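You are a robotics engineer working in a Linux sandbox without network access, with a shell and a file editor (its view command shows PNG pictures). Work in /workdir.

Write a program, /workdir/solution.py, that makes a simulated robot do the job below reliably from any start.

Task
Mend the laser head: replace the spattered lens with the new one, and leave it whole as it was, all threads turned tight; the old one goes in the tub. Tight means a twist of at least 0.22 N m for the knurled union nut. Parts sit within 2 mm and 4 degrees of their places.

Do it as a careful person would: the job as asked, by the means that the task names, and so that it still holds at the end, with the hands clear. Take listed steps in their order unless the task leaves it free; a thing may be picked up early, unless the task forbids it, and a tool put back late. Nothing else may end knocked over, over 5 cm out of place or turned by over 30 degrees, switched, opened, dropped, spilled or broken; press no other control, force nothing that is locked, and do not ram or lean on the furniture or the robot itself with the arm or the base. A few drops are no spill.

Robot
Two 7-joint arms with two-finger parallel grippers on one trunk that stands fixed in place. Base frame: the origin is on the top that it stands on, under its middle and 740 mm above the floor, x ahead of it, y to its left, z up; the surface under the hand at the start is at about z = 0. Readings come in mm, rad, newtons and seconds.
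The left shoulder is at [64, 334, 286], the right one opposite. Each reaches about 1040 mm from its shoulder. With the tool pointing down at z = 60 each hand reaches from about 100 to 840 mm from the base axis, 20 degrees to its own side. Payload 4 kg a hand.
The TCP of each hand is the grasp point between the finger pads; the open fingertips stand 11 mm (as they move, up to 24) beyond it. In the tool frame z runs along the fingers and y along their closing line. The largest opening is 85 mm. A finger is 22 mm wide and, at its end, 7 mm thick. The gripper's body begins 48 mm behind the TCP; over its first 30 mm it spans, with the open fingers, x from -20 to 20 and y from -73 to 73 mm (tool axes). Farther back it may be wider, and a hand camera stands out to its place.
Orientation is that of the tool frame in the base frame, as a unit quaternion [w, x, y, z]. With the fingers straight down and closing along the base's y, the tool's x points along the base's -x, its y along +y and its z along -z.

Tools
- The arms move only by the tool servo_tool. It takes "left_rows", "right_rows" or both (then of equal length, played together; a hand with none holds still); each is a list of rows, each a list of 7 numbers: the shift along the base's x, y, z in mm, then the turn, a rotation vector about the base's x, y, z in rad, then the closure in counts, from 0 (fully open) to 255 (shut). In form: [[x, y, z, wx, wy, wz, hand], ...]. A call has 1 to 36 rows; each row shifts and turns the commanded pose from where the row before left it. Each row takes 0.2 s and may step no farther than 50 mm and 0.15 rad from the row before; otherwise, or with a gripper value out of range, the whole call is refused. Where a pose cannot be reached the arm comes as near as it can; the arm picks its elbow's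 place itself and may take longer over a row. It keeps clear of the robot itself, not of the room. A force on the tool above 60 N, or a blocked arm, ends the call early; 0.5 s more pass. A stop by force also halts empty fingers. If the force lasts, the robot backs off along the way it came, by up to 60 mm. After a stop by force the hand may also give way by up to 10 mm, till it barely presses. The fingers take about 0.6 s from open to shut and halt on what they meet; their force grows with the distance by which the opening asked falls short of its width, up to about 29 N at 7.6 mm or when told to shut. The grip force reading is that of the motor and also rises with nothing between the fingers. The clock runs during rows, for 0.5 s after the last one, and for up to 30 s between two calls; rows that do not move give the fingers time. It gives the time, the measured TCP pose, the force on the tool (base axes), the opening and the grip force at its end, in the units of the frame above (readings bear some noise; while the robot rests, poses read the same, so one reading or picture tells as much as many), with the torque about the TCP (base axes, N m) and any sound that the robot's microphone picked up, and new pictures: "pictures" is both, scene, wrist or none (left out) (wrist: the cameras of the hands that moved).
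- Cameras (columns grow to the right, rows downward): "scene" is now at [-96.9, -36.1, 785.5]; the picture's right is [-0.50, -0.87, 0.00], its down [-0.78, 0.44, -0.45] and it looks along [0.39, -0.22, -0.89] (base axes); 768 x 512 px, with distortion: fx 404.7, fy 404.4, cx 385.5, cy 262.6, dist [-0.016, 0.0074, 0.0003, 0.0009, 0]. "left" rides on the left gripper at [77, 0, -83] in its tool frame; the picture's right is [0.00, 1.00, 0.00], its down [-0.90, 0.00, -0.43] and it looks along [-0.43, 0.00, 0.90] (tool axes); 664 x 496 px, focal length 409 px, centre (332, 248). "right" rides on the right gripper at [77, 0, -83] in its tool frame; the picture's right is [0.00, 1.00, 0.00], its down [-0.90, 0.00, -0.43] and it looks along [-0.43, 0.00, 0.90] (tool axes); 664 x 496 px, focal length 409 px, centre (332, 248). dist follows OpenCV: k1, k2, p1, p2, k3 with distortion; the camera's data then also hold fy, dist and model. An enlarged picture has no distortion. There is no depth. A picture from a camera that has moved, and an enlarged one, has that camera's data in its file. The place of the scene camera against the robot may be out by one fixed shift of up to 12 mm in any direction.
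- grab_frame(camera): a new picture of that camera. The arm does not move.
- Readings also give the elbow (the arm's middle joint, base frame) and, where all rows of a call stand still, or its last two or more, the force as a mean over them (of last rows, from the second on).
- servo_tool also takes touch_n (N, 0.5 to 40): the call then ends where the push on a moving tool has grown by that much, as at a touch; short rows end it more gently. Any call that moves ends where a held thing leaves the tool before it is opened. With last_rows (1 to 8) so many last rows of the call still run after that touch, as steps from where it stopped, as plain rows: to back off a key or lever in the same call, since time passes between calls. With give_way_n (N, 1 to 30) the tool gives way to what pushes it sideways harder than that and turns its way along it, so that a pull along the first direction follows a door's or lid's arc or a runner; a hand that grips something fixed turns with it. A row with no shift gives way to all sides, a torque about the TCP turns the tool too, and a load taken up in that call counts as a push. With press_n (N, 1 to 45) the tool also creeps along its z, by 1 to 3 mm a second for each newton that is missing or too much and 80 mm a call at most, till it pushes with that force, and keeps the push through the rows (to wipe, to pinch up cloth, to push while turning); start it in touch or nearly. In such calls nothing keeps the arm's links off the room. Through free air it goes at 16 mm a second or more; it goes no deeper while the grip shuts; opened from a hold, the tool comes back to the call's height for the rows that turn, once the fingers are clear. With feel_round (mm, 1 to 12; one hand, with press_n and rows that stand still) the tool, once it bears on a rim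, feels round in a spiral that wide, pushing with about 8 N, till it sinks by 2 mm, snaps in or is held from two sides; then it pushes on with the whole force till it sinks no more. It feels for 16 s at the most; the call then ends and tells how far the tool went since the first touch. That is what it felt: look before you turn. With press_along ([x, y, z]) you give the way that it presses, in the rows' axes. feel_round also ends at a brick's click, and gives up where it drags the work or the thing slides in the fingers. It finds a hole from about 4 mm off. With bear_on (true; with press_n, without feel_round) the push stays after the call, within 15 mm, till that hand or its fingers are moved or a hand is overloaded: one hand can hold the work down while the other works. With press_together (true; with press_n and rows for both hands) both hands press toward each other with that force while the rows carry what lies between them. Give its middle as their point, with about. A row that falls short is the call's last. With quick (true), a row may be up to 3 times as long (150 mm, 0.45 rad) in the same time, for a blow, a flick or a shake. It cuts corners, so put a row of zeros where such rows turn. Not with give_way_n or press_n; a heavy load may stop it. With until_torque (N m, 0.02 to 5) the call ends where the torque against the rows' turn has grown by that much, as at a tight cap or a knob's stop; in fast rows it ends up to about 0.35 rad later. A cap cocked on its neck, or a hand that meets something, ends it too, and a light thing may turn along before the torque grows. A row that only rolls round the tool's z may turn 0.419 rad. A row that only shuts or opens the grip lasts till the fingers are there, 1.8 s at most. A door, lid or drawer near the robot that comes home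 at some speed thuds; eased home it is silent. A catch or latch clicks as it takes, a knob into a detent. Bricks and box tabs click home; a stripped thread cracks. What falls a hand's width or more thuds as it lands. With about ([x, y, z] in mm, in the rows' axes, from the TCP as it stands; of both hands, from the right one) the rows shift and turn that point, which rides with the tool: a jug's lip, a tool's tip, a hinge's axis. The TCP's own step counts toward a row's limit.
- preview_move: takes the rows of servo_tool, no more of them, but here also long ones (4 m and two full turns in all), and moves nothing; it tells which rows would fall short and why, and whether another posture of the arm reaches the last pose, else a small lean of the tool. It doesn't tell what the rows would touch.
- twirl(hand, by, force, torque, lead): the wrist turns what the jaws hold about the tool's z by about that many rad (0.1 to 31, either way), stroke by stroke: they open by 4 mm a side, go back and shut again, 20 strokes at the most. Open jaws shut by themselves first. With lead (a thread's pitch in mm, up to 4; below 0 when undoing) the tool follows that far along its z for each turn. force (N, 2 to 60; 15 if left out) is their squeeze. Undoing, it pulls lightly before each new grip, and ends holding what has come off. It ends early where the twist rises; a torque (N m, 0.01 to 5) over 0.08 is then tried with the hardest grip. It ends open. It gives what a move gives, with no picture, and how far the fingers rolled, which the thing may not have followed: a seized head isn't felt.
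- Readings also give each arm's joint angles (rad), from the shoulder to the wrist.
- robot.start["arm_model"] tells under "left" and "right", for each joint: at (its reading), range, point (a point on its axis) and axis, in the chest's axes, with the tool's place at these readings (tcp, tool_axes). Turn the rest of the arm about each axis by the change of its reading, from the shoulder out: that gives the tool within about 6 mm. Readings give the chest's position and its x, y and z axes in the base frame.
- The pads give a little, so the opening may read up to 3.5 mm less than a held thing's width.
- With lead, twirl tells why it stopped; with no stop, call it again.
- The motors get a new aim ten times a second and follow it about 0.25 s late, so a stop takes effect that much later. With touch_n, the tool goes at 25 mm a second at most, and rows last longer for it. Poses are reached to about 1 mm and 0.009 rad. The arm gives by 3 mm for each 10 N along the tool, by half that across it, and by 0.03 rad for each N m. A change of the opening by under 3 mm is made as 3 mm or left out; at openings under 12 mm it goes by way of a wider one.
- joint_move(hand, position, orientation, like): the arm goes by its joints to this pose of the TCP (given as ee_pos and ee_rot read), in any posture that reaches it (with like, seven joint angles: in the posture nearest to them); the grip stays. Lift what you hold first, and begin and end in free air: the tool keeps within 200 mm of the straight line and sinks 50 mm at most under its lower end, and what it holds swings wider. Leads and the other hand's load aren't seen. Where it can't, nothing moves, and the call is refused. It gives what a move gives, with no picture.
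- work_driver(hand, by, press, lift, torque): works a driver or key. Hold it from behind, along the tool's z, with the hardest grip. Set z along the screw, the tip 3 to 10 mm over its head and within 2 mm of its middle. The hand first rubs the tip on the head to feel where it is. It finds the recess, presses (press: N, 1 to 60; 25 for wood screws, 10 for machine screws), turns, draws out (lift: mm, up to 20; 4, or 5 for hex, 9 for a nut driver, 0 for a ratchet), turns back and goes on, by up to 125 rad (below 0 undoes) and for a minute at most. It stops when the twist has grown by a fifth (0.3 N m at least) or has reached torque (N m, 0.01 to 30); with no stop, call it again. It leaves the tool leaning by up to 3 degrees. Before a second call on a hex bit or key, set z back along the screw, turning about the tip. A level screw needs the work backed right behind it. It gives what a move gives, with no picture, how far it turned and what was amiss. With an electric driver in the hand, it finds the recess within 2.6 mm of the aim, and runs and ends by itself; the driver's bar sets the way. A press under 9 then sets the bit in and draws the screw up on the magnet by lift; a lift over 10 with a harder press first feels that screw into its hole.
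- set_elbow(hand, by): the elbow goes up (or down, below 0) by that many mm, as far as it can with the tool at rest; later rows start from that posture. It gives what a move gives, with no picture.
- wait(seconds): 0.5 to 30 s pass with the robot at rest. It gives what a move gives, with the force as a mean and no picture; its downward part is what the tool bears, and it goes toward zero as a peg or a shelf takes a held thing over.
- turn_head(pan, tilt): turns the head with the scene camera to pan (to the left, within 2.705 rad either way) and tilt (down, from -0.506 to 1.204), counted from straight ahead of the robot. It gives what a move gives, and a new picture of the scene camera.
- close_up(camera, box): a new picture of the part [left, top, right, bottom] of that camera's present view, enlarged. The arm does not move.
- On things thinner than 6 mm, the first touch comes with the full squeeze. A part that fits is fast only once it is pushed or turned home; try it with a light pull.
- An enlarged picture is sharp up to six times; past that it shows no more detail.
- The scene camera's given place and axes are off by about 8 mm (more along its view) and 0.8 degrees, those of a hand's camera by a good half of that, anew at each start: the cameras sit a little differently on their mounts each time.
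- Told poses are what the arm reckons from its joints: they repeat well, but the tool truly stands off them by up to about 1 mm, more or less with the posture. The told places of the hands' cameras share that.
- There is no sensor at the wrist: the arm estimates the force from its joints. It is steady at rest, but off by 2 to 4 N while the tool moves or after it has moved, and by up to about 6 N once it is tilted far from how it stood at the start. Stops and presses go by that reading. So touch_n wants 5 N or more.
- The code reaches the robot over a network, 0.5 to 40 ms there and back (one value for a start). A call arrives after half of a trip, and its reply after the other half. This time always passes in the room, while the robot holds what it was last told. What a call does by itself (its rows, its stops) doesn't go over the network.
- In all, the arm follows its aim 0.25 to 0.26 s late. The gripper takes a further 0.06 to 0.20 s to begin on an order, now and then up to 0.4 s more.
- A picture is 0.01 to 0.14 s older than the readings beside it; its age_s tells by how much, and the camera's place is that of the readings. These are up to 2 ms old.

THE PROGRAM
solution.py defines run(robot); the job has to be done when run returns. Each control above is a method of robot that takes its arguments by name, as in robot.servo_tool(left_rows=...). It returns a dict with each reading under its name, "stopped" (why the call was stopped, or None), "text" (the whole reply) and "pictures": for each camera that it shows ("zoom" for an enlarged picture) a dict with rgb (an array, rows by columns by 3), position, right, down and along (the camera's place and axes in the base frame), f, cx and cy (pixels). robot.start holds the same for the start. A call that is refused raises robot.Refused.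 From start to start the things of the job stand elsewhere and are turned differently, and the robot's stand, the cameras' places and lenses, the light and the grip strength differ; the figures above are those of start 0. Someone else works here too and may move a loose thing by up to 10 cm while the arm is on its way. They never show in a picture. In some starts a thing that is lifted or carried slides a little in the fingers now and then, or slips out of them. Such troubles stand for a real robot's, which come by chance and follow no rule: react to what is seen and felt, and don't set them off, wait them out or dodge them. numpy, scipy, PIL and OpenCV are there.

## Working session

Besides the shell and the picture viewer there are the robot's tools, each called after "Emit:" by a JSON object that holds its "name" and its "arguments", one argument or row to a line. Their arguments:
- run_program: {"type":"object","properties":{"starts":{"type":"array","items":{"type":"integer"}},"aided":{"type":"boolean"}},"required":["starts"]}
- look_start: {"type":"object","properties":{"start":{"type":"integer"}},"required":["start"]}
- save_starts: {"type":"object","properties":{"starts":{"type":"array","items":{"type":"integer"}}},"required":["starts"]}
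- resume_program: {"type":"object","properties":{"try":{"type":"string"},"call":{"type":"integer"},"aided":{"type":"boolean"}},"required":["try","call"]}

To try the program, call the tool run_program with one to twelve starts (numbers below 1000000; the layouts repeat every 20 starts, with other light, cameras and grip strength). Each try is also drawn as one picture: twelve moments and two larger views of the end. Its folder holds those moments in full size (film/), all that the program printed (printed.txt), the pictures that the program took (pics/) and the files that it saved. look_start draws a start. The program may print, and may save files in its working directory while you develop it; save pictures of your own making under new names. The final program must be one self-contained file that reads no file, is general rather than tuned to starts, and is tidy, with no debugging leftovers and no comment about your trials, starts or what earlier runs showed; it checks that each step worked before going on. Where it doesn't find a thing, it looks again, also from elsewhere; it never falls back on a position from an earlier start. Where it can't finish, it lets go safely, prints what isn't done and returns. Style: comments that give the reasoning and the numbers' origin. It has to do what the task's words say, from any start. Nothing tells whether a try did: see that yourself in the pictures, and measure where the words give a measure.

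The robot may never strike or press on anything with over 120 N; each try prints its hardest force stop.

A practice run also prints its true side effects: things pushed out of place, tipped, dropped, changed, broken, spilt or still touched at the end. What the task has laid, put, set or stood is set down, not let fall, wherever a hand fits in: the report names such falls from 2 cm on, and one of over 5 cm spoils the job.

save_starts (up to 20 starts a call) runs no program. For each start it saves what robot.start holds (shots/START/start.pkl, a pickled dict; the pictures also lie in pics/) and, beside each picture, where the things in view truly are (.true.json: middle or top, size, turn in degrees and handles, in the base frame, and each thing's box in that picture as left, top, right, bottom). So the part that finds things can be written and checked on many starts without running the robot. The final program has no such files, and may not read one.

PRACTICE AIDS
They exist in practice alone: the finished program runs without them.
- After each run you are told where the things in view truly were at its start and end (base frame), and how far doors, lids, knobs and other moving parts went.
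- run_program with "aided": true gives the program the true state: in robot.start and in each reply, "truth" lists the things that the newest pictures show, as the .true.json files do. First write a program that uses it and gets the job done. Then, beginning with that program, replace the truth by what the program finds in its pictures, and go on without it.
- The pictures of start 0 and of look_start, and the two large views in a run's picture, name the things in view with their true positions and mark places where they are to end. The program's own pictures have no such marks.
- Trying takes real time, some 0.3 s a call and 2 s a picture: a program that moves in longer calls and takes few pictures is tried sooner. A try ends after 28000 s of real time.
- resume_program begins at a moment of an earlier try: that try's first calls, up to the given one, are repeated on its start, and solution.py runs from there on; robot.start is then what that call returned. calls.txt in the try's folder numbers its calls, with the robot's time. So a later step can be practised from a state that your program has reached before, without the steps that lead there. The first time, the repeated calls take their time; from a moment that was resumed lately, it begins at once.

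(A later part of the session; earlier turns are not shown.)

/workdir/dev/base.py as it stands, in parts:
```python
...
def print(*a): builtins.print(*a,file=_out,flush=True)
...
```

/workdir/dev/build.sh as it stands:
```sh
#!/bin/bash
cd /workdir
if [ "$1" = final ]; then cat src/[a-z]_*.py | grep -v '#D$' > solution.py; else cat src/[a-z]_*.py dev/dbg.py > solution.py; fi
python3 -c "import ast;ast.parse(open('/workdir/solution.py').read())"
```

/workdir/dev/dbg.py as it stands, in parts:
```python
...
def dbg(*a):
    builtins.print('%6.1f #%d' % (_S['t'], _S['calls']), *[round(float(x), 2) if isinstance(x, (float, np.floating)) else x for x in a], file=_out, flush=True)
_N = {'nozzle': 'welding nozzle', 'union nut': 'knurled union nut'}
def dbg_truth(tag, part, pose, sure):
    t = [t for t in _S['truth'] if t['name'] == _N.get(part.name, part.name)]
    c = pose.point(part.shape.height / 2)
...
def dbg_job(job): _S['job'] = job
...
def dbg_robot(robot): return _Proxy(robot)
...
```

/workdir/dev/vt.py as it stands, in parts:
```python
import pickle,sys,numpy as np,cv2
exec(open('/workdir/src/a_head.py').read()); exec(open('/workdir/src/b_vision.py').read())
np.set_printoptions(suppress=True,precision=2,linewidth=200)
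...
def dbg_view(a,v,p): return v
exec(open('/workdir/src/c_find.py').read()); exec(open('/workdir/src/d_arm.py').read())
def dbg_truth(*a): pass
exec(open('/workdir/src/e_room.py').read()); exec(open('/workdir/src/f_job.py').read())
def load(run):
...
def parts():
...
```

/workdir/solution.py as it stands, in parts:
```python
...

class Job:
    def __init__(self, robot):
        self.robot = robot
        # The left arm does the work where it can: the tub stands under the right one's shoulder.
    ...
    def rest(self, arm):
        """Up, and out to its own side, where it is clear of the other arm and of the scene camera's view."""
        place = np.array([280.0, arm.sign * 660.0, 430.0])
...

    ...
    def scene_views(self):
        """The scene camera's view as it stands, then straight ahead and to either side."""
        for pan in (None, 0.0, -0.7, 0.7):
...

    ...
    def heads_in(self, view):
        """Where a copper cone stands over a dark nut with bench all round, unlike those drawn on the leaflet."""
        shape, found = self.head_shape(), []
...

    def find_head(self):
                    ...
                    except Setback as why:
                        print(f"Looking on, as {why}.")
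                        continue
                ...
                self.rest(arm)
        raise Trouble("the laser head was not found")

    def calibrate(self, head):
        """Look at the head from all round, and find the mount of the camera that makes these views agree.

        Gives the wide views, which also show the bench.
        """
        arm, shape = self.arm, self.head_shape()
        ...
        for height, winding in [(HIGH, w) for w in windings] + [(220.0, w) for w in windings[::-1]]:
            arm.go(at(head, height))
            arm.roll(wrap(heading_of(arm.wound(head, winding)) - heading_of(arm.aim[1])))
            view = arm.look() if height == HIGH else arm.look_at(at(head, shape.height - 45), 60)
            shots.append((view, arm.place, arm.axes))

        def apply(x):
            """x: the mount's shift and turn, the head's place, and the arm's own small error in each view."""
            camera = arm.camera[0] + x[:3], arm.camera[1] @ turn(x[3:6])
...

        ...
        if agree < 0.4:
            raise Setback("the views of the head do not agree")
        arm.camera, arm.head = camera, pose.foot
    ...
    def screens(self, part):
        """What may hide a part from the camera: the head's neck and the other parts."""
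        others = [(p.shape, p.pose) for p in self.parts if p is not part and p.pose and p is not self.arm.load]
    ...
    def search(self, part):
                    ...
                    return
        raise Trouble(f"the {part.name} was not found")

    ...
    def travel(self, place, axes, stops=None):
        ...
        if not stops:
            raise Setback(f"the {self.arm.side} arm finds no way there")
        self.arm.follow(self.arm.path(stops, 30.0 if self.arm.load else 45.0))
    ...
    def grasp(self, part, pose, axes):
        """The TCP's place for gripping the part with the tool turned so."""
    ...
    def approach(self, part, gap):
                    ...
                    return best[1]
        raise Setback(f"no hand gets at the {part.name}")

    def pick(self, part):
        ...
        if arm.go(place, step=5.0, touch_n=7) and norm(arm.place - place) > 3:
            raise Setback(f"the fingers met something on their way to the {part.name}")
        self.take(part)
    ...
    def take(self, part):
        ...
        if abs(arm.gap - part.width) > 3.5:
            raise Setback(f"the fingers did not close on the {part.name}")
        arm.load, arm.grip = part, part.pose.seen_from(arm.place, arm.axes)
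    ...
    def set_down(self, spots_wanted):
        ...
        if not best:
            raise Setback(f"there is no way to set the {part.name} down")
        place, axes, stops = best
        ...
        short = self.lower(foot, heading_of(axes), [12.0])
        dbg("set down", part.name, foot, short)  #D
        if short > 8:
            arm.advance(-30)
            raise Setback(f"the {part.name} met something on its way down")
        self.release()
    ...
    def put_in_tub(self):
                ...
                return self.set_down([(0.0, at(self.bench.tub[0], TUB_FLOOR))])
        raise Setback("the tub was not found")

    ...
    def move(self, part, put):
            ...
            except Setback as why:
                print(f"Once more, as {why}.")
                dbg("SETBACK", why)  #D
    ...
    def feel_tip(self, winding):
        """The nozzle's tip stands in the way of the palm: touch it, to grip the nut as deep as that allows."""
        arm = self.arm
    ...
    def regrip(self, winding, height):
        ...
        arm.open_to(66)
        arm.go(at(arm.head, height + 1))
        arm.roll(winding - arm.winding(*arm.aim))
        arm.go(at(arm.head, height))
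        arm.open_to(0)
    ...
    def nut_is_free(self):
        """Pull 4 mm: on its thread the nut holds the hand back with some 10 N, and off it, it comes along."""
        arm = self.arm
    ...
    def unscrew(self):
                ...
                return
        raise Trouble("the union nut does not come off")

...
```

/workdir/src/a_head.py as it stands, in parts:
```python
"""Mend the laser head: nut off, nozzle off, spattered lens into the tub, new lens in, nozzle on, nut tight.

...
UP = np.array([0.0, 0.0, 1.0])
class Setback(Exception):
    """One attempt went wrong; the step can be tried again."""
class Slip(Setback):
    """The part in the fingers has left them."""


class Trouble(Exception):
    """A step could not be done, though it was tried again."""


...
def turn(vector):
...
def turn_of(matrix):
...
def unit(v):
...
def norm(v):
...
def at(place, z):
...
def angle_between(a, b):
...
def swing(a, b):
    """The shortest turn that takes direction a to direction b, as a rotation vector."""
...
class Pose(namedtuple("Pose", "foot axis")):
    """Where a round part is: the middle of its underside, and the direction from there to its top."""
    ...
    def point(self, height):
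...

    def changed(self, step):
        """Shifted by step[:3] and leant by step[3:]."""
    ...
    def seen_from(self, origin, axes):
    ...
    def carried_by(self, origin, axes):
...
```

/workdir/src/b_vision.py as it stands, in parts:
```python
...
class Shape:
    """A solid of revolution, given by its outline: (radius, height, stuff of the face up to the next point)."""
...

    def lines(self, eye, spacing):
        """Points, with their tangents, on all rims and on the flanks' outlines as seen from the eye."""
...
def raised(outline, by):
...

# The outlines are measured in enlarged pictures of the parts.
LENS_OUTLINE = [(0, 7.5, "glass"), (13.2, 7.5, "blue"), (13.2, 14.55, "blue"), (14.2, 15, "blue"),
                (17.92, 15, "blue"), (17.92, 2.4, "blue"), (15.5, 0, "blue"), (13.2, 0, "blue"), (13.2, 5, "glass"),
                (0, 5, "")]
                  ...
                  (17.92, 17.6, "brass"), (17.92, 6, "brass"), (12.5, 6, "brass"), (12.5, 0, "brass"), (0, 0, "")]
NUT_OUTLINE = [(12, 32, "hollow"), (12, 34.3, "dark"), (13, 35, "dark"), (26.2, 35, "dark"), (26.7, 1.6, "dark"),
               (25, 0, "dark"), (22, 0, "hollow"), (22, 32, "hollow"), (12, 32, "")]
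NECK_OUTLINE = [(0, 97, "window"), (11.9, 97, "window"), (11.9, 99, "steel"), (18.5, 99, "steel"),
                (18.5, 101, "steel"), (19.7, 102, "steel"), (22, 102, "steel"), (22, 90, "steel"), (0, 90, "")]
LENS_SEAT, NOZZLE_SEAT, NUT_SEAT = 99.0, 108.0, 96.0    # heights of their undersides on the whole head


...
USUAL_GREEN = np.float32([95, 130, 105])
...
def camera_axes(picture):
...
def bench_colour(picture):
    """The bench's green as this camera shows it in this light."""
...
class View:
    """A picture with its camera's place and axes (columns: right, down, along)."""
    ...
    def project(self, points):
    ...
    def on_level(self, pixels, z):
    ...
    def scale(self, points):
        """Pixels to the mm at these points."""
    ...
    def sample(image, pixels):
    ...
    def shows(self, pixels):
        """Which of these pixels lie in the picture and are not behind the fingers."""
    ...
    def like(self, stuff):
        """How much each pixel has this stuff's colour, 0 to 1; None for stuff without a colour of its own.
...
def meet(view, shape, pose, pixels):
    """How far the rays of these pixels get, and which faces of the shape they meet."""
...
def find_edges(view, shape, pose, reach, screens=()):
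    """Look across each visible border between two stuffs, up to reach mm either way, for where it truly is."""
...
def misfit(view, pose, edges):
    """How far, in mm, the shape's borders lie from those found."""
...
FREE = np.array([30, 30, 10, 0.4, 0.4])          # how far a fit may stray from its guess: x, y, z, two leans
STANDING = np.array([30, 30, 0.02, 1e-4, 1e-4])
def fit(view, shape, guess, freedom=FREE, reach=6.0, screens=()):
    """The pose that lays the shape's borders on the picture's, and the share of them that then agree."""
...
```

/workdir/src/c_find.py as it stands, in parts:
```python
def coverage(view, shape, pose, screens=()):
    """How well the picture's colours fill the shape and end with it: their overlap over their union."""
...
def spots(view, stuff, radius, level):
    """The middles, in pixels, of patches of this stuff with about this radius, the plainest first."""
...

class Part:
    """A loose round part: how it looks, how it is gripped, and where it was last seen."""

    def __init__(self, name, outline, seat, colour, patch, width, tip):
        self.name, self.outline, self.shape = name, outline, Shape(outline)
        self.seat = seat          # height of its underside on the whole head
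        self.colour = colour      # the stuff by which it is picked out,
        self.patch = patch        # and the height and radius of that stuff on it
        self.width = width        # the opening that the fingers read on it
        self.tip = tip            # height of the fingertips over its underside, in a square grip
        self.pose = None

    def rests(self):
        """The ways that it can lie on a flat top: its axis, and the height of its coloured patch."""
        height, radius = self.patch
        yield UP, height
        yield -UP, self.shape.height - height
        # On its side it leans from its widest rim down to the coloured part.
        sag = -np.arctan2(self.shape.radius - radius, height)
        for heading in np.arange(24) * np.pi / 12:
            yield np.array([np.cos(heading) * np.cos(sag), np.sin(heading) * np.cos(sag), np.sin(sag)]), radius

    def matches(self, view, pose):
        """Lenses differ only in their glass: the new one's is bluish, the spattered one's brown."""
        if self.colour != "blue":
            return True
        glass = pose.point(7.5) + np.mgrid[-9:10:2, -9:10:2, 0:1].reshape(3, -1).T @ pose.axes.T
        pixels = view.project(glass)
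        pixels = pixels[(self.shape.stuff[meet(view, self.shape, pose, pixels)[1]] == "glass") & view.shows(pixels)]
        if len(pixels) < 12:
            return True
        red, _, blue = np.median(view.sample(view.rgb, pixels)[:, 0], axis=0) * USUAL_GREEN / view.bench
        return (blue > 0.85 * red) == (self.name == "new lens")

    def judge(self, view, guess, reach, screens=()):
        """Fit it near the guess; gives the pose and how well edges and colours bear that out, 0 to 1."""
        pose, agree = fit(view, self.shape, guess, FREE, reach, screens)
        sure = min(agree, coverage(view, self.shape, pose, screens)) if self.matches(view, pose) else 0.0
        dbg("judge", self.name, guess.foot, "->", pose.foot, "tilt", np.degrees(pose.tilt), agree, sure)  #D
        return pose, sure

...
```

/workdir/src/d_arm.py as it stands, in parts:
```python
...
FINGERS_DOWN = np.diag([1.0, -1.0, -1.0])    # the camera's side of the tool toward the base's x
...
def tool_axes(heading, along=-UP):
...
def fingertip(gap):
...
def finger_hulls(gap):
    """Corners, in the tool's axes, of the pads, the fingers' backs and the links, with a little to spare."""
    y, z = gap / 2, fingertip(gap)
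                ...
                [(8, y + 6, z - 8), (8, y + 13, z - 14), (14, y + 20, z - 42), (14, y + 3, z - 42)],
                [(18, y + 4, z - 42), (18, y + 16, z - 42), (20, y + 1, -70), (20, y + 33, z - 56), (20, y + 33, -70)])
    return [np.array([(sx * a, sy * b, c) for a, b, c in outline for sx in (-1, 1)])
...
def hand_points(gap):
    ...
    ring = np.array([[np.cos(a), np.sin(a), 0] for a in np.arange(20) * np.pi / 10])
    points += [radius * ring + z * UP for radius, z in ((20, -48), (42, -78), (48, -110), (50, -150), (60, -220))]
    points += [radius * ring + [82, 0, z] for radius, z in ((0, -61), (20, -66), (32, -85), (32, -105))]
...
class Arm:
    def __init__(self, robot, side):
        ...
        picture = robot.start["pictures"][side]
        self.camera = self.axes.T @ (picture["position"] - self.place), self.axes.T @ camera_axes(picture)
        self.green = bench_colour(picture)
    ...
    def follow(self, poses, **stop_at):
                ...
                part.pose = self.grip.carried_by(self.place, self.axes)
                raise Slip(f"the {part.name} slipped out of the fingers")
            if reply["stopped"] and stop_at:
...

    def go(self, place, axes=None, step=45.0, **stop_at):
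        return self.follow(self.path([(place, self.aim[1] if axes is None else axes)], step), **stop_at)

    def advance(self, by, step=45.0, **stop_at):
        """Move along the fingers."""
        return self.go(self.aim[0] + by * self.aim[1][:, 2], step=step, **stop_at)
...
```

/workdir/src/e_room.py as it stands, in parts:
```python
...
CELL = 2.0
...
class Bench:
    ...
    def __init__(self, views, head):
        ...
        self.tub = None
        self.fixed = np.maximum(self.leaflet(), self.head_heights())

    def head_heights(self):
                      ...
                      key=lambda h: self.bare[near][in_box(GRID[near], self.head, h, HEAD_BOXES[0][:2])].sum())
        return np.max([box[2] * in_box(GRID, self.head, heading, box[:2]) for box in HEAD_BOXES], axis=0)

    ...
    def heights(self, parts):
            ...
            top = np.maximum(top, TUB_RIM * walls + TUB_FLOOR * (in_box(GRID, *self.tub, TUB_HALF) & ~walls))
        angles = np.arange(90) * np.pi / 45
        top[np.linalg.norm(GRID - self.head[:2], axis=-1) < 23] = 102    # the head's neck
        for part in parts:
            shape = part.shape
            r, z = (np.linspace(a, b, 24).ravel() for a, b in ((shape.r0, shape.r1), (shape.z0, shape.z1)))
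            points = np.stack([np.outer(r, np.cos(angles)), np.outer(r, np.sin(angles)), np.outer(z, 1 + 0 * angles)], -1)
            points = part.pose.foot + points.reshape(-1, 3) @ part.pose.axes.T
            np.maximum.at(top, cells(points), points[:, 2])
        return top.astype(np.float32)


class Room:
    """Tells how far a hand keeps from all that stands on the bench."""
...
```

View /tmp/a.png

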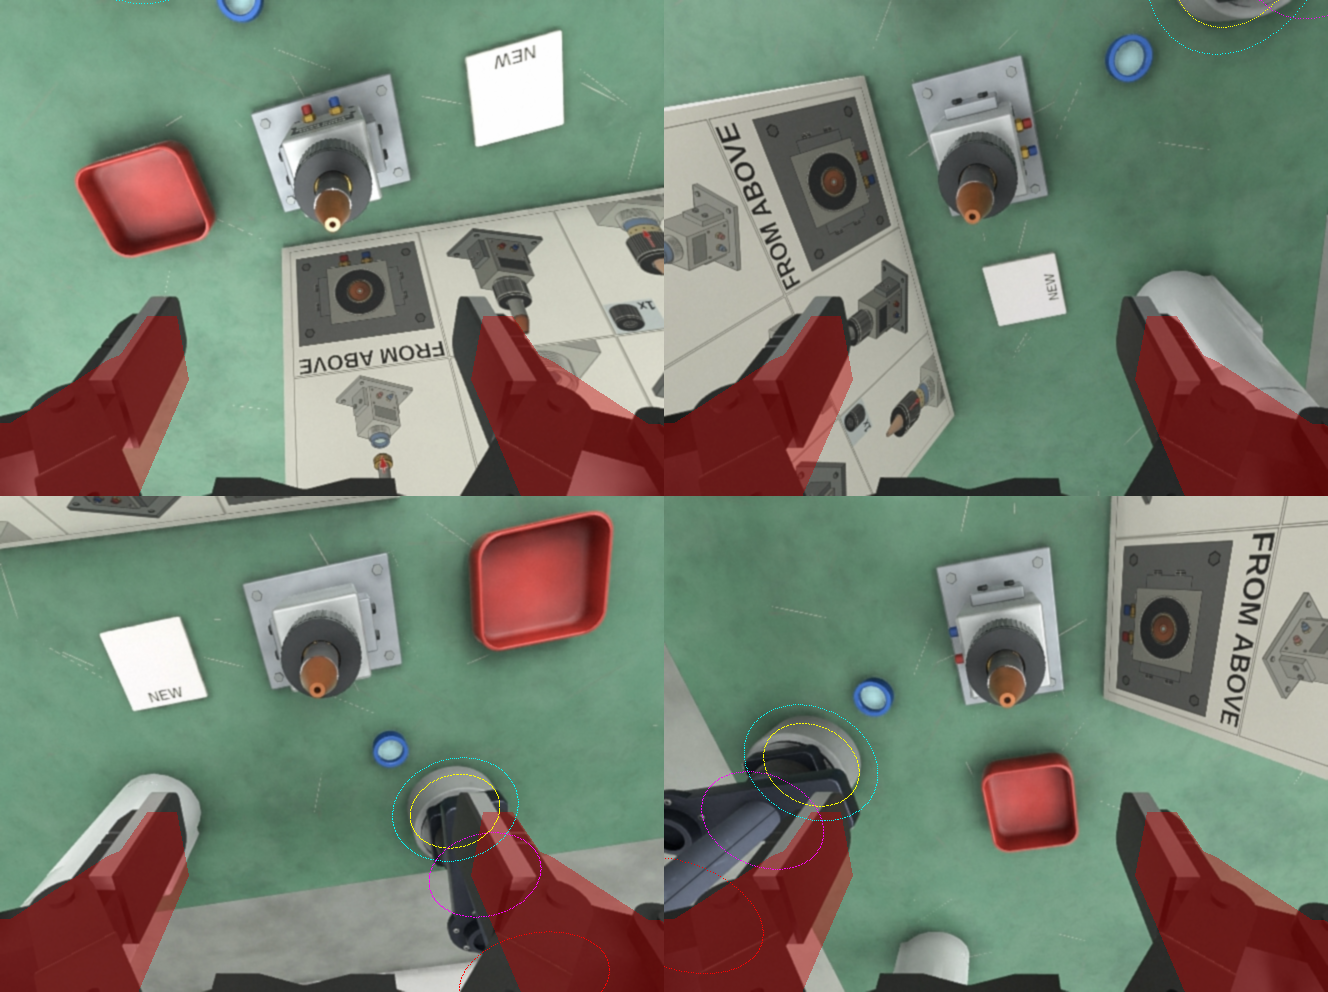

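```bash
cd /workdir && cp -r src /tmp/src_v1 && python3 - <<'EOF'
import re
def sub(path, old, new):
    s=open(path).read(); assert s.count(old)==1,(path,old,s.count(old)); open(path,'w').write(s.replace(old,new))

sub('src/a_head.py','''    """The part in the fingers has left them."""
''','''    """The part in the fingers has left them."""

    def __init__(self, part):
        super().__init__(f"the {part.name} slipped out of the fingers")
        self.part = part
''')
sub('src/a_head.py','''    def changed(self, step):''','''    def lifted(self, by):
        return Pose(self.foot + by * UP, self.axis)

    def changed(self, step):''')

s=open('src/b_vision.py').read()
a=s.index('LENS_OUTLINE = '); b=s.index('NUT_OUTLINE = ')
s=s[:a]+'''LENS_OUTLINE = [(0, 7.2, "glass"), (13.1, 7.2, "blue"), (13.1, 14, "blue"), (14.1, 15, "blue"), (17.45, 15, "blue"),
                (17.95, 14.5, "blue"), (17.95, 0.6, "blue"), (17.35, 0, "blue"), (14.1, 0, "blue"), (13.1, 1, "blue"),
                (13.1, 4, "glass"), (0, 4, "")]
NOZZLE_OUTLINE = [(0, 70, "hollow"), (1.8, 70, "hollow"), (1.8, 84, "copper"), (4, 84, "copper"),
                  (10.65, 60.2, "copper"), (10.35, 55.5, "steel"), (10.9, 55, "steel"), (10.9, 17.6, "brass"),
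                  (17.92, 17.6, "brass"), (17.92, 6, "brass"), (12.5, 6, "brass"), (12.5, 0, "brass"),
                  (7.6, 0, "bore"), (7.6, 17, "bore"), (0, 17, "")]
'''+s[b:]
s=s.replace('LENS_SEAT, NOZZLE_SEAT, NUT_SEAT = 99.0, 108.0, 96.0    # heights of their undersides on the whole head\n','')
s=s.replace('''    def lines(self, eye, spacing):''','''    def points(self, pose, spacing=8.0):
        """Points all over its surface."""
        count = int(max(self.height, self.radius) / spacing) + 2
        r, z = (np.linspace(a, b, count).reshape(-1, 1) for a, b in ((self.r0, self.r1), (self.z0, self.z1)))
        a = np.linspace(0, 2 * np.pi, int(2 * np.pi * self.radius / spacing), endpoint=False)
        return pose.foot + np.stack([r * np.cos(a), r * np.sin(a), z + 0 * a], -1).reshape(-1, 3) @ pose.axes.T

    def resting(self, spot, axis):
        """Its pose with its axis this way, its middle over the spot and its lowest point on it."""
        lowest = min(z * axis[2] - r * norm(axis[:2]) for r, z in self.rings)
        return Pose(at(spot - axis * self.height / 2, spot[2] - lowest), axis)

    def lines(self, eye, spacing):''')
open('src/b_vision.py','w').write(s)

s=open('src/c_find.py').read()
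s=s[:s.index('class Part:')]+'''class Part:
    """A loose round part: how it looks, how it is gripped, and where it was last seen."""

    outline = None
    seat = None      # height of its underside on the whole head
    colour = None    # the stuff by which it is picked out,
    patch = None     # and the height and radius of that stuff on it
    width = None     # the opening that the fingers read on it
    tip = None       # height of the fingertips over its underside, in a square grip
    waist = None     # height of the pads' middle in a leant grip
    lean = 0.8       # the most that the fingers can lean on it as it stands, with the camera clear of the bench
    sag = 0.0        # how far its axis points down when it lies on its side
    ends = (UP,)     # the ways that its axis points when it stands

    def __init__(self, name):
        self.name, self.shape = name, Shape(self.outline)
        self.pose = None
        self.seated = False    # whether it sits right on the head

    @property
    def middle(self):
        return self.pose.point(self.shape.height / 2)

    def lying(self, heading):
        """Its axis when it lies on its side with its top toward this heading."""
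        return unit([np.cos(heading), np.sin(heading), -np.tan(self.sag)])

    def fit_to(self, view, guess, reach, screens):
        return fit(view, self.shape, guess, FREE, reach, screens)

    def judge(self, view, guess, reach, screens=()):
        """Fit it near the guess; gives the pose and how well edges and colours bear that out, 0 to 1."""
        pose, agree = self.fit_to(view, guess, reach, screens)
        sure = min(agree, coverage(view, self.shape, pose, screens))
        dbg("judge", self.name, guess.foot, "->", pose.foot, "tilt", np.degrees(pose.tilt), agree, sure)  #D
        return Sighting(sure, pose)

    def sightings(self, view, supports, screens=()):
        """Its poses that this picture suggests, the best first.

        supports gives, for a pixel, the heights of what it could be resting on there.
        """
        axes = [*self.ends, *map(self.lying, np.arange(24) * np.pi / 12)]
        rests = [self.shape.resting(np.zeros(3), axis) for axis in axes]
        found = []
        for pixel in spots(view, self.colour, self.patch[1], self.patch[0]):
            for level in supports(pixel):
                patches = [view.on_level(pixel, level + rest.point(self.patch[0])[2]) for rest in rests]
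                guesses = [Pose(patch - self.patch[0] * axis, axis) for patch, axis in zip(patches, axes)]
                fill = [coverage(view, self.shape, guess, screens) for guess in guesses]
                for k in {*range(len(self.ends)), *np.argsort(fill)[-2:]}:
                    if fill[k] > max(0.25, 0.75 * max(fill)):
                        found.append(self.judge(view, guesses[k], 8.0, screens))
        return sorted(found, key=lambda f: -f.sure - 0.05 * f.pose.axis[2])


class Lens(Part):
    outline, seat, colour, patch = LENS_OUTLINE, 99.0, "blue", (8, 18)
    width, tip, waist, lean = 35.4, 5.5, 7.5, 0.6

    def __init__(self, name, clean):
        super().__init__(name)
        self.clean = clean

    def fit_to(self, view, guess, reach, screens):
        """Its two faces differ only in how deep the glass lies, which an enlarged picture shows."""
        pose, agree = super().fit_to(view, guess, reach, screens)
        if agree > 0.4 and view.scale(pose.foot) > 3:
            flipped, better = super().fit_to(view, Pose(pose.point(self.shape.height), -pose.axis), 2.5, screens)
            if better > agree + 0.05:
                pose, agree = flipped, better
        return pose, agree if self.has_its_glass(view, pose) else 0.0

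    def has_its_glass(self, view, pose):
        """The new lens's glass is bluish and the spattered one's brown; where none shows, it may be either."""
        pixels = view.project(pose.point(5.5) + np.mgrid[-9:10:2, -9:10:2, 0:1].reshape(3, -1).T @ pose.axes.T)
        pixels = pixels[(self.shape.stuff[meet(view, self.shape, pose, pixels)[1]] == "glass") & view.shows(pixels)]
        if len(pixels) < 12:
            return True
        red, _, blue = np.median(view.sample(view.rgb, pixels)[:, 0], axis=0) * USUAL_GREEN / view.bench
        return (blue > 0.85 * red) == self.clean


class Nozzle(Part):
    outline, seat, colour, patch = NOZZLE_OUTLINE, 108.0, "copper", (66, 10)
    width, tip, waist = 22.0, 26.0, 37.0
    sag = 0.17    # from its collar down to its cone


class Nut(Part):
    outline, seat, colour, patch = NUT_OUTLINE, 96.0, "dark", (17.5, 26.7)
    # The square grip is shallow, so that the nozzle's tip stays clear of the palm as the nut goes over it.
    width, tip, waist = 53.5, 24.0, 17.5
    ends = (UP, -UP)


'''
s=s.replace('class Part:','Sighting = namedtuple("Sighting", "sure pose")\n\n\nclass Part:',1)
open('src/c_find.py','w').write(s)

sub('src/d_arm.py','raise Slip(f"the {part.name} slipped out of the fingers")','raise Slip(part)')
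sub('src/d_arm.py','((20, -48), (42, -78), (48, -110), (50, -150), (60, -220))]','''(
        (20, -48), (42, -78), (48, -110), (50, -150), (60, -220), (65, -270), (70, -320))]''')
sub('src/d_arm.py','''    """Corners, in the tool's axes, of the pads, the fingers' backs and the links, with a little to spare."""''','''    """Corners, in the tool's axes, of the pads, the fingers' backs, the links and the palm, with a little to spare."""''')
sub('src/d_arm.py','''(20, y + 33, z - 56), (20, y + 33, -70)])''','''(20, y + 33, z - 56), (20, y + 33, -70)],
                [(22, 0, -47), (22, 25, -47), (22, 0, -70), (22, 25, -70)])''')

s=open('src/e_room.py').read()
s=s.replace('''        self.fixed = np.maximum(self.leaflet(), self.head_heights())
''','''        from_post = np.linalg.norm(GRID, axis=-1)
        post = np.select([from_post < 42, from_post < 60], [270.0, 40.0])    # the robot's own, and its foot
        self.fixed = np.max([self.leaflet(), self.head_heights(), post], axis=0)
''')
s=s.replace('''        return np.max([box[2] * in_box(GRID, self.head, heading, box[:2]) for box in HEAD_BOXES], axis=0)''',
'''        neck = 102 * (np.linalg.norm(GRID - self.head[:2], axis=-1) < 23)
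        return np.max([neck] + [box[2] * in_box(GRID, self.head, heading, box[:2]) for box in HEAD_BOXES], axis=0)''')
a=s.index("        angles = np.arange(90)"); b=s.index("        return top.astype(np.float32)\n\n\nclass Room")
s=s[:a]+'''        for part in parts:
            points = part.shape.points(part.pose, CELL)
            np.maximum.at(top, cells(points), points[:, 2])
'''+s[b:]
open('src/e_room.py','w').write(s)
EOF
cat > src/f_job.py <<'EOF'
# ---------------------------------------------------------------- the job

SURE = 0.5          # a part that is there gets 0.7 or more from Part.judge, and other things under 0.3
HIGH = 300.0        # the fingers clear the leaflet and all else with the TCP at this height
LOOSE = 95.0        # loose parts may have been moved unseen, so the hand crosses above the tallest, of 84 mm
STEEPEST = -0.42    # the tool leans 65 degrees at most; beyond that the wrist comes near the bench
PITCH = 1.5         # of the union nut's thread
NUT_FREE = 102.0    # height of the nut's underside when it rests on the neck, off the thread
TIGHT = 0.38        # N m: the 0.22 asked for, and as much again as the torque reading may be off


class Job:
    def __init__(self, robot):
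        self.robot = robot
        # The left arm does the work where it can: the tub stands under the right one's shoulder.
        self.arms = [Arm(robot, "left"), Arm(robot, "right")]
        self.arm = self.arms[0]
        self.old, self.new = Lens("spattered lens", clean=False), Lens("new lens", clean=True)
        self.nozzle, self.nut = Nozzle("nozzle"), Nut("union nut")
        self.parts = [self.old, self.new, self.nozzle, self.nut]
        self.wanted = [self.new, self.nozzle, self.nut]
        self.stack = [self.old, self.nozzle, self.nut]    # what is on the head, from below
        self.tight = True
        self.doubted = [self.new]    # parts that have to be looked for
        self.shunned = []            # poses of the tool that have come to nothing
        self.bench = None

    # ------------------------------------------------------------ getting to know the bench

    def scene_views(self):
        """The scene camera's view as it stands, then straight ahead and to either side."""
        for pan in (None, 0.0, -0.7, 0.7):
            reply = self.robot.grab_frame(camera="scene") if pan is None else self.robot.turn_head(pan=pan, tilt=1.1)
            picture = reply["pictures"]["scene"]
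            yield View(picture, np.array(picture["position"]), camera_axes(picture), bench_colour(picture))

    def head_shape(self):
        outlines = [raised(part.outline, part.seat) for part in self.stack]
        return Shape(*outlines[1:]) if self.nut in self.stack else Shape(NECK_OUTLINE, *outlines)

    def heads_in(self, view):
        """Where a copper cone stands over a dark nut with bench all round, unlike those drawn on the leaflet."""
        shape, found = self.head_shape(), []
        ring = 100 * np.array([[np.cos(a), np.sin(a), 0] for a in np.arange(24) * np.pi / 12])
        for pixel in spots(view, "copper", 10, 175):
            foot = at(view.on_level(pixel, 175), 0)
            green = view.sample(view.like("bench"), view.project(foot + ring)).mean()
            found.append((green * coverage(view, shape, Pose(foot, UP)), foot))
        return [foot for score, foot in sorted(found, key=lambda f: -f[0]) if score > 0.2 and 90 < foot[0] < 600]

    def find_head(self):
        """Find the head in the scene camera's picture, then with the hand's. Gives the wide views from above it."""
        arm = self.arm
        for each in self.arms:
            self.rest(each)
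        for scene in self.scene_views():
            for foot in self.heads_in(scene)[:2]:
                try:
                    arm.go(at(foot, HIGH), arm.wound(foot, -WINDING))
                    for head in self.heads_in(arm.look())[:1]:
                        return self.calibrate(head)
                except Setback as why:
                    print(f"Looking on, as {why}.")
                self.rest(arm)
        raise Trouble("the laser head was not found")

    def calibrate(self, head):
        """Look at the head from all round, and find the mount of the camera that makes these views agree.

        Gives the wide views, which also show the bench.
        """
        arm, shape = self.arm, self.head_shape()
        windings = np.linspace(-WINDING, WINDING, 4)
        arm.go(at(head, HIGH), arm.wound(head, -WINDING))
        shots = []
        for height, winding in [(HIGH, w) for w in windings] + [(220.0, w) for w in windings[::-1]]:
            arm.go(at(head, height), arm.wound(head, winding), turn_step=0.41)
            view = arm.look() if height == HIGH else arm.look_at(at(head, shape.height - 45), 60)
            shots.append((view, arm.place, arm.axes))

        def apply(x):
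            """x: the mount's shift and turn, the head's place, and the arm's own small error in each view."""
            camera = arm.camera[0] + x[:3], arm.camera[1] @ turn(x[3:6])
            for k, (view, place, axes) in enumerate(shots):
                view.eye, view.axes = place + axes @ camera[0] + at(x[8 + 2 * k:], 0), axes @ camera[1]
            return camera, Pose(at(head[:2] + x[6:8], 0), UP)

        def errors(x, edges, spread):
            pose = apply(x)[1]
            off = np.concatenate([misfit(view, pose, e) for (view, _, _), e in zip(shots, edges)]) / spread
            return np.r_[0.45 * np.sign(off) * np.sqrt(np.log1p(off ** 2)), x / expected]

        # The task gives about 4 mm and 8 mrad for the mount, and up to 1 mm for the arm.
        expected = np.r_[[4.0] * 3, [0.008] * 3, 30, 30, [0.3] * (2 * len(shots))]
        x = np.zeros(len(expected))
        for reach in (14, 10, 6, 4, 2.5, 1.5, 1, 0.8):
            pose = apply(x)[1]
            edges = [find_edges(view, shape, pose, reach) for view, _, _ in shots]
            x = least_squares(errors, x, x_scale=expected, args=(edges, reach / 5), max_nfev=5).x
        camera, pose = apply(x)
        agree = np.mean([(abs(misfit(view, pose, e)) < 0.5).sum() / max(e.tried, 1)
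                         for (view, _, _), e in zip(shots, edges)])
        dbg("calib", arm.side, x[:3], x[3:6] * 1000, pose.foot, abs(x[8:]).max(), agree)  #D
        if agree < 0.4:
            raise Setback("the views of the head do not agree")
        arm.camera, arm.head = camera, pose.foot
        return [view for view, _, _ in shots[:4]]

    def prepare(self):
        """Map the bench, and calibrate both hands' cameras while the whole head is there to do it on."""
        left, right = self.arms
        views = self.find_head()
        self.bench, right.head = Bench(views, left.head), left.head
        self.bench.tub = next(filter(None, (find_tub(view, left.head) for view in views)), None)
        for part in self.stack:
            self.note(part, Pose(at(left.head, part.seat), UP))
        best = best_sighting(found for view in views for found in self.sightings(view, self.new))
        if best.sure > SURE:
            self.note(self.new, best.pose)
        dbg_truth("first", self.new, best)  #D
        try:
            self.use(right)
            self.calibrate(left.head)
        except Setback as why:
            print(f"The right camera stays as it was given, as {why}.")

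    # ------------------------------------------------------------ keeping track of the parts

    def note(self, part, pose):
        """Record where a part was seen, whether that is on the head, and whether it sits right there."""
        part.pose, offset = pose, norm((pose.foot - self.arm.head)[:2])
        highest = NUT_FREE if part is self.nut and not self.tight else part.seat
        part.seated = offset < 2.5 and pose.tilt < 0.05 and part.seat - 3 < pose.foot[2] < highest + 3
        on_head = norm((part.middle - self.arm.head)[:2]) < 45 and part.middle[2] > 85
        if on_head and part not in self.stack:
            self.stack.append(part)
        elif not on_head and part in self.stack:
            self.stack.remove(part)
        self.doubted = [p for p in self.doubted if p is not part]

    def in_tub(self):
        old, tub = self.old, self.bench.tub
        return bool(tub) and old is not self.arm.load and old.middle[2] < TUB_RIM and in_box(
            old.middle[:2], *tub, TUB_HALF - 8)

    def screens(self, part):
        """What may hide a part from the camera: the head's neck and the other parts."""
        arm = self.arm
        others = [(p.shape, arm.grip.carried_by(arm.place, arm.axes) if p is arm.load else p.pose)
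                  for p in self.parts if p is not part and p.pose]
        return others + [(Shape(NECK_OUTLINE), Pose(arm.head, UP))]

    def sightings(self, view, part):
        """Where this picture shows the part, nearly whole, on the bench or on the head."""
        twins = [p.middle for p in self.parts if p is not part and p.colour == part.colour and p not in self.doubted]

        def supports(pixel):
            low, high = (view.on_level(pixel, level + part.patch[0]) for level in (0.0, part.seat))
            on_bench = self.bench.fixed[cells(view.on_level(pixel, part.patch[1]))] < 60 and norm(low[:2]) < 850
            return [0.0] * on_bench + [part.seat] * (norm((high - self.arm.head)[:2]) < 45)

        return [found for found in part.sightings(view, supports, self.screens(part))
                if view.shows(view.project(part.shape.points(found.pose))).mean() > 0.75
                and all(norm(found.pose.point(part.shape.height / 2) - twin) > 12 for twin in twins)]

    def examine(self, part, guess):
        """A close look for the part at about this pose, however it may have come to lie there."""
        shape = part.shape
        view = self.arm.look_at(guess.point(shape.height / 2), max(shape.radius + 20, shape.height * 0.7))
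        best = part.judge(view, guess, 6.0, self.screens(part))
        if best.sure < 0.7:
            best = best_sighting([best] + self.sightings(view, part)[:1])
        dbg_truth("see", part, best)  #D
        return best

    def see(self, part):
        """Measure the part where it should be; if it is not there, it has to be looked for."""
        best = self.examine(part, part.pose)
        if best.sure < SURE:
            self.doubted.append(part)
            raise Setback(f"the {part.name} is not where it should be")
        self.note(part, best.pose)

    def look_about(self):
        """A wide look before the hand goes down, as someone may have moved a thing into its way."""
        view, moved = self.arm.look(), []
        for part in self.parts:
            if part.pose and part not in self.stack and part is not self.arm.load:
                if coverage(view, part.shape, part.pose, self.screens(part)) < 0.5:
                    best = best_sighting(self.sightings(view, part)[:1])
                    if best.sure > 0.6 and norm(best.pose.foot - part.pose.foot) > 10:
                        dbg_truth("about", part, best)  #D
                        self.note(part, best.pose)
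                        moved.append(part.name)
        tub = find_tub(view, self.bench.head)
        if tub and (not self.bench.tub or norm(tub[0] - self.bench.tub[0]) > 25):
            self.bench.tub = tub
            moved.append("tub")
        if moved:
            raise Setback(f"the {' and the '.join(moved)} had been moved")

    def look_round(self, place, height=HIGH):
        """Wide views to all sides from over this place, by whichever free arm gets there."""
        for winding in (0.8, -0.8, -WINDING + 0.1, WINDING - 0.1):
            for arm in [self.arm] if self.arm.load else self.arms:
                above = at(place, height)
                if arm.reaches(above, FINGERS_DOWN):
                    self.use(arm)
                    if not arm.load:
                        arm.open_to(85)
                    best = self.best_of([(0.0, above, arm.wound(above, winding))], self.room(), arm.gap, 0.0)
                    if best:
                        self.travel(best.stops)
                        yield arm.look()
                        break

    def likely_places(self, last, colour, radius):
        """Where to look for a thing: where it was, round the head, where the scene camera hints, and farther out."""
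        def places():
            yield from (last, self.bench.head)
            self.rest(self.arm)
            for scene in list(self.scene_views()):
                for pixel in spots(scene, colour, radius, 10)[:3]:
                    yield scene.on_level(pixel, 10)
            for x, y in ((-60, 170), (-60, -170), (120, 280), (120, -280), (40, 420), (40, -420)):
                yield self.bench.head + [x, y, 0]

        tried = []
        for place in places():
            if all(norm((place - other)[:2]) > 50 for other in tried) and self.bench.fixed[cells(place)] < 150:
                tried.append(place)
                yield place

    def search(self, part):
        for place in self.likely_places(part.middle if part.pose else self.bench.head, part.colour, part.patch[1]):
            best = best_sighting([])
            for view in self.look_round(place):
                for rough in self.sightings(view, part)[:1]:
                    if rough.sure > 0.3:
                        best = best_sighting([best, self.examine(part, rough.pose)])
                if best.sure > 0.75:
                    break
            if best.sure > SURE:
                return self.note(part, best.pose)
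        raise Trouble(f"the {part.name} was not found")

    def locate_tub(self):
        last = at(self.bench.tub[0], 0) if self.bench.tub else self.bench.head
        for place in self.likely_places(last, "red", 50):
            for height in (170.0, HIGH):
                for view in self.look_round(place, height):
                    self.bench.tub = find_tub(view, place)
                    dbg("tub", self.bench.tub)  #D
                    if self.bench.tub:
                        return
        raise Trouble("the tub was not found")

    # ------------------------------------------------------------ getting about

    def room(self, without=None):
        return Room(self.bench.heights([p for p in self.parts if p.pose and p not in (without, self.arm.load)]))

    def route(self, arm, goal, room):
        """Stops up, across and down to the goal's poses, as low as keeps 20 mm from everything; or None."""
        points = hand_points(arm.gap)
        if arm.load:
            points = np.vstack([points, arm.load.shape.points(arm.grip)])
        (start, start_axes), (end, end_axes) = arm.aim, goal[0]
        lowest = LOOSE - min((points @ axes.T)[:, 2].min() for axes in (start_axes, end_axes))
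        heights = [0.0] * (norm(end - start) < 30) + [*np.arange(lowest, HIGH, 25), HIGH]
        over_head = [(at(self.bench.head, HIGH), arm.wound(self.bench.head, 0.0))]
        ways = [(z, [], z) for z in heights] + [(a, over_head, b) for a in (lowest, HIGH) for b in (lowest, HIGH)]
        tries = []
        for first, detour, last in ways:
            stops = [(at(start, max(start[2], first)), start_axes), *detour, (at(end, max(end[2], last)), end_axes)]
            crossing = arm.path(stops, 15.0)[len(arm.path(stops[:1], 15.0)) - 1:]
            if tries.count(bool(detour)) < 2 and all(arm.reaches(*stop) for stop in stops[1:]) and (
                    first == last == HIGH or all(room.clearance(p + points @ a.T) >= 20 for p, a in crossing)):
                if arm.can_follow(stops + goal):
                    return stops + goal[:1]
                tries.append(bool(detour))
        return None

    def travel(self, stops):
        arm, step = self.arm, 30.0 if self.arm.load else 45.0
        if stops[-1][0][2] < LOOSE and stops[-2][0][2] > LOOSE:
            arm.follow(arm.path(stops[:-1], step))
            self.look_about()
            stops = stops[-1:]
        arm.follow(arm.path(stops, step))

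    def go_to(self, place, axes):
        stops = self.route(self.arm, [(place, axes)], self.room())
        if not stops:
            raise Setback(f"the {self.arm.side} arm finds no way there")
        self.travel(stops)

    def rest(self, arm):
        """Up, and out to its own side, where it is clear of the other arm and of the scene camera's view."""
        place = np.array([280.0, arm.sign * 660.0, 430.0])
        goal = [(place, arm.wound(place, 0.0))]
        if norm(arm.aim[0] - place) > 10:
            stops = self.route(arm, goal, self.room()) if arm.aim[0][2] < HIGH else goal
            arm.follow(arm.path(stops or [(at(arm.aim[0], HIGH), arm.aim[1])] + goal))

    def use(self, arm):
        if arm is not self.arm:
            self.rest(self.arm)
            self.arm = arm

    def ranked(self, arm, choices, room, gap, back):
        """Those of these (cost, place, axes) that are in reach and clear up to back mm behind, the best first."""
        points, found = hand_points(gap), []
        for cost, place, axes in choices:
            winding = abs(arm.winding(place, axes))
            if axes[2, 2] < STEEPEST and arm.reaches(place, axes) and winding <= WINDING:
                clear = min(room.clearance(place - b * axes[:, 2] + points @ axes.T) for b in (0, back / 2, back))
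                failed = sum(norm(place - p) < 15 and norm(turn_of(axes @ a.T)) < 0.5 for p, a in self.shunned)
                if clear:
                    found.append((cost + winding + 40 / clear + 25 * failed, place, axes))
        return sorted(found, key=lambda choice: choice[0])

    def best_of(self, choices, room, gap, back):
        """The best choice that the working arm truly gets to, with the way to back mm behind it."""
        ranked, whole_room, refused = self.ranked(self.arm, choices, room, gap, back), self.room(), []
        for cost, place, axes in ranked:
            if len(refused) < 8 and all(norm(place - p) > 30 or norm(turn_of(axes @ a.T)) > 0.3 for p, a in refused):
                stops = self.route(self.arm, [(place - back * axes[:, 2], axes), (place, axes)], whole_room)
                if stops:
                    dbg("best", self.arm.side, cost, place, self.arm.winding(place, axes), axes[:, 2], len(ranked))  #D
                    return Plan(place, axes, stops)
                refused.append((place, axes))
        return None

    # ------------------------------------------------------------ picking up

    def grasps(self, part, pose, leans):
        """Grips with the fingers closing across the part's axis, and leant from it by these angles."""
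        for heading in np.arange(24) * np.pi / 12:
            for lean in {*leans, *(-np.array(leans))}:
                axes = turn(swing(UP, pose.axis)) @ tool_axes(heading) @ turn([0, lean, 0])
                yield 10 * (abs(lean) - axes[2, 2] - 1), part.grasp(pose, axes), axes

    def approach(self, part, gap):
        """Bring a hand to just behind a grip on the part, and give that grip.

        Best is a square grip. A leant one can still stand the part up; any other can lay it down anew,
        on its side and turned so that the next grip is such a one.
        """
        room, side, half_turn = self.room(part), np.pi / 2 + part.sag, np.pi
        square = [0.0, half_turn] if part is self.old else [0.0]
        for leans in (square, np.arange(part.lean, 0.1, -0.2), [side - 0.3, side, side + 0.3, half_turn - part.lean]):
            choices = list(self.grasps(part, part.pose, leans))
            for arm in self.arms:
                if self.ranked(arm, choices, room, gap, part.depth):
                    self.use(arm)
                    arm.open_to(gap)
                    best = self.best_of(choices, room, gap, part.depth)
                    if best:
                        self.travel(best.stops)
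                        return best
        self.doubted.append(part)
        raise Setback(f"no hand gets at the {part.name}")

    def pick(self, part):
        gap = max(part.width + 12, 2 * part.shape.radius + 8)
        expected = part.pose
        plan = self.approach(part, gap)
        self.see(part)
        if norm(part.pose.foot - expected.foot) > 6 or angle_between(part.pose.axis, expected.axis) > 0.12:
            raise Setback(f"the {part.name} lies otherwise than it seemed")
        arm, axes = self.arm, plan.axes
        if max(part.pose.tilt, expected.tilt) > 0.05:
            axes = turn(swing(expected.axis, part.pose.axis)) @ axes
        place = part.grasp(part.pose, axes)
        self.shunned.append((place, axes))
        arm.go(place - np.dot(place - arm.aim[0], axes[:, 2]) * axes[:, 2], axes)
        if arm.go(place, step=5.0, touch_n=7) and norm(arm.place - place) > 3:
            raise Setback(f"the fingers met something on their way to the {part.name}")
        self.take(part)
        self.shunned.pop()
        arm.go(arm.aim[0] + 20 * UP, step=6.0)

    def take(self, part):
        arm = self.arm
        arm.open_to(0)
        if abs(arm.gap - part.width) > 3.5:
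            self.doubted.append(part)
            raise Setback(f"the fingers did not close on the {part.name}")
        arm.load, arm.grip = part, part.pose.seen_from(arm.place, arm.axes)
        if part in self.stack:
            self.stack.remove(part)

    def check_grip(self):
        """Measure how the load sits in the fingers, for it may slide or swing there at any time."""
        arm, part = self.arm, self.arm.load
        guess = arm.grip.carried_by(arm.place, arm.axes)
        view = arm.look_at(guess.point(part.shape.height / 2), max(part.shape.radius + 14, part.shape.height * 0.75))
        best = part.judge(view, guess, 6.0, self.screens(part))
        if best.sure < 0.6:
            pads = arm.place + (fingertip(arm.gap) - 5) * arm.axes[:, 2]
            swung = [guess.seen_from(pads, np.eye(3)).carried_by(pads + 5 * arm.axes[:, 2], turn(a * arm.axes[:, 1]))
                     for a in (-0.6, -0.3, 0.0, 0.3, 0.6)]
            best = best_sighting([best] + [part.judge(view, pose, 10.0, self.screens(part)) for pose in swung])
        dbg_truth("grip", part, best)  #D
        if best.sure > 0.35:
            arm.grip = best.pose.seen_from(arm.place, arm.axes)
        dbg("   in hand", arm.grip.foot, np.degrees(arm.grip.axis[:2]))  #D

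    # ------------------------------------------------------------ putting down

    def holding_at(self, pose, axes):
        """The tool's place, and its axes near these, that bring the load to this pose."""
        grip = self.arm.grip
        axes = turn(swing(axes @ grip.axis, pose.axis)) @ axes
        return pose.foot - axes @ grip.foot, axes

    def lower(self, pose, looks):
        """Bring the load down to this pose, looking at it at these heights. Tells how high it met something."""
        arm = self.arm
        for height in looks:
            if arm.go(*self.holding_at(pose.lifted(height), arm.aim[1]), step=5.0, touch_n=7):
                break
            self.check_grip()
        else:
            arm.go(*self.holding_at(pose.lifted(height), arm.aim[1]))
            arm.go(arm.aim[0] - (height + 6) * UP, step=2.0, touch_n=6)
        return arm.grip.carried_by(arm.place, arm.axes).foot[2] - pose.foot[2]

    def release(self):
        arm, part = self.arm, self.arm.load
        arm.load = None
        self.note(part, arm.grip.carried_by(arm.place, arm.axes))
        self.doubted.append(part)    # until it has been seen there
        arm.open_to(part.width + 12)
        arm.advance(-part.depth, step=15.0)
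        self.see(part)

    def ways_to_rest(self, spot, room):
        """(cost, place, axes) for the load at this spot: upright if the grip allows, else ready to be stood up."""
        arm, part = self.arm, self.arm.load
        for heading in np.arange(12) * np.pi / 6:
            axes = tool_axes(heading)
            toward = axes @ arm.grip.axis
            lying = part.shape.resting(spot, part.lying(np.arctan2(toward[1], toward[0])))
            yield (0.0, *self.holding_at(part.shape.resting(spot, UP), axes))
            if part is self.old:
                # It may lie any way in the tub, and a leant hand reaches farther.
                for cost, axis in ((0.0, -UP), (10.0, lying.axis), (15.0, unit(UP + 0.4 * unit(arm.shoulder - spot)))):
                    yield (cost, *self.holding_at(part.shape.resting(spot, axis), axes))
            elif abs(toward[2]) < 0.9:
                then = self.ranked(arm, self.grasps(part, lying, [part.lean]), room, part.width + 12, part.depth)
                yield (40 + (then[0][0] if then else 60), *self.holding_at(lying, axes))

    def set_down(self, spots_wanted):
        """Rest the load on the best of these (cost, place) that the hand can reach."""
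        arm, part = self.arm, self.arm.load
        self.check_grip()
        room = self.room()
        choices = [(cost + extra, place, axes) for cost, spot in spots_wanted
                   for extra, place, axes in self.ways_to_rest(spot, room)]
        best = self.best_of(choices, room, part.width + 12, 45.0)
        if not best:
            raise Setback(f"there is no way to set the {part.name} down")
        pose = arm.grip.carried_by(best.place, best.axes)
        self.travel(best.stops)
        short = self.lower(pose, [12.0])
        dbg("set down", part.name, pose.foot, pose.axis, short)  #D
        if short > 8:
            self.shunned.append(best[:2])
            raise Setback(f"the {part.name} met something on its way down")
        self.release()

    def park(self):
        """On a bare place near the head, with room round it for the hand and for a neighbour that gets moved."""
        bare, free = distance_to(~self.bench.bare), distance_to(self.room().heights > 0)
        from_head = np.linalg.norm(GRID - self.bench.head[:2], axis=-1)
        from_shoulder = np.linalg.norm(GRID - self.arms[0].shoulder[:2], axis=-1)
        cost = 0.03 * from_head - 0.15 * np.minimum(free, 90) - 0.1 * np.minimum(bare, 60)
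        cost[(bare < 32) | (free < 45) | (GRID[..., 0] < 120) | (from_shoulder < 260) | (from_shoulder > 680)] = np.inf
        found = []
        while len(found) < 6 and np.isfinite(cost.min()):
            best = np.unravel_index(cost.argmin(), cost.shape)
            found.append((cost[best], at(GRID[best], 0)))
            cost[np.linalg.norm(GRID - GRID[best], axis=-1) < 60] = np.inf
        self.set_down(found)

    def put_in_tub(self):
        self.locate_tub()
        self.set_down([(0.0, at(self.bench.tub[0], TUB_FLOOR))])

    def look_at_head(self):
        """Tells whether the head bears what it should, and finds its axis afresh with the arm as it stands now."""
        arm, shape = self.arm, self.head_shape()
        view = arm.look_at(at(arm.head, (shape.height + 99) / 2), 35 + (shape.height - 99) / 3)
        pose, agree = fit(view, shape, Pose(arm.head, UP), STANDING, 2.5)
        dbg("head", pose.foot, agree)  #D
        if agree > SURE:
            arm.head = pose.foot
        return agree > SURE

    def put_on_head(self):
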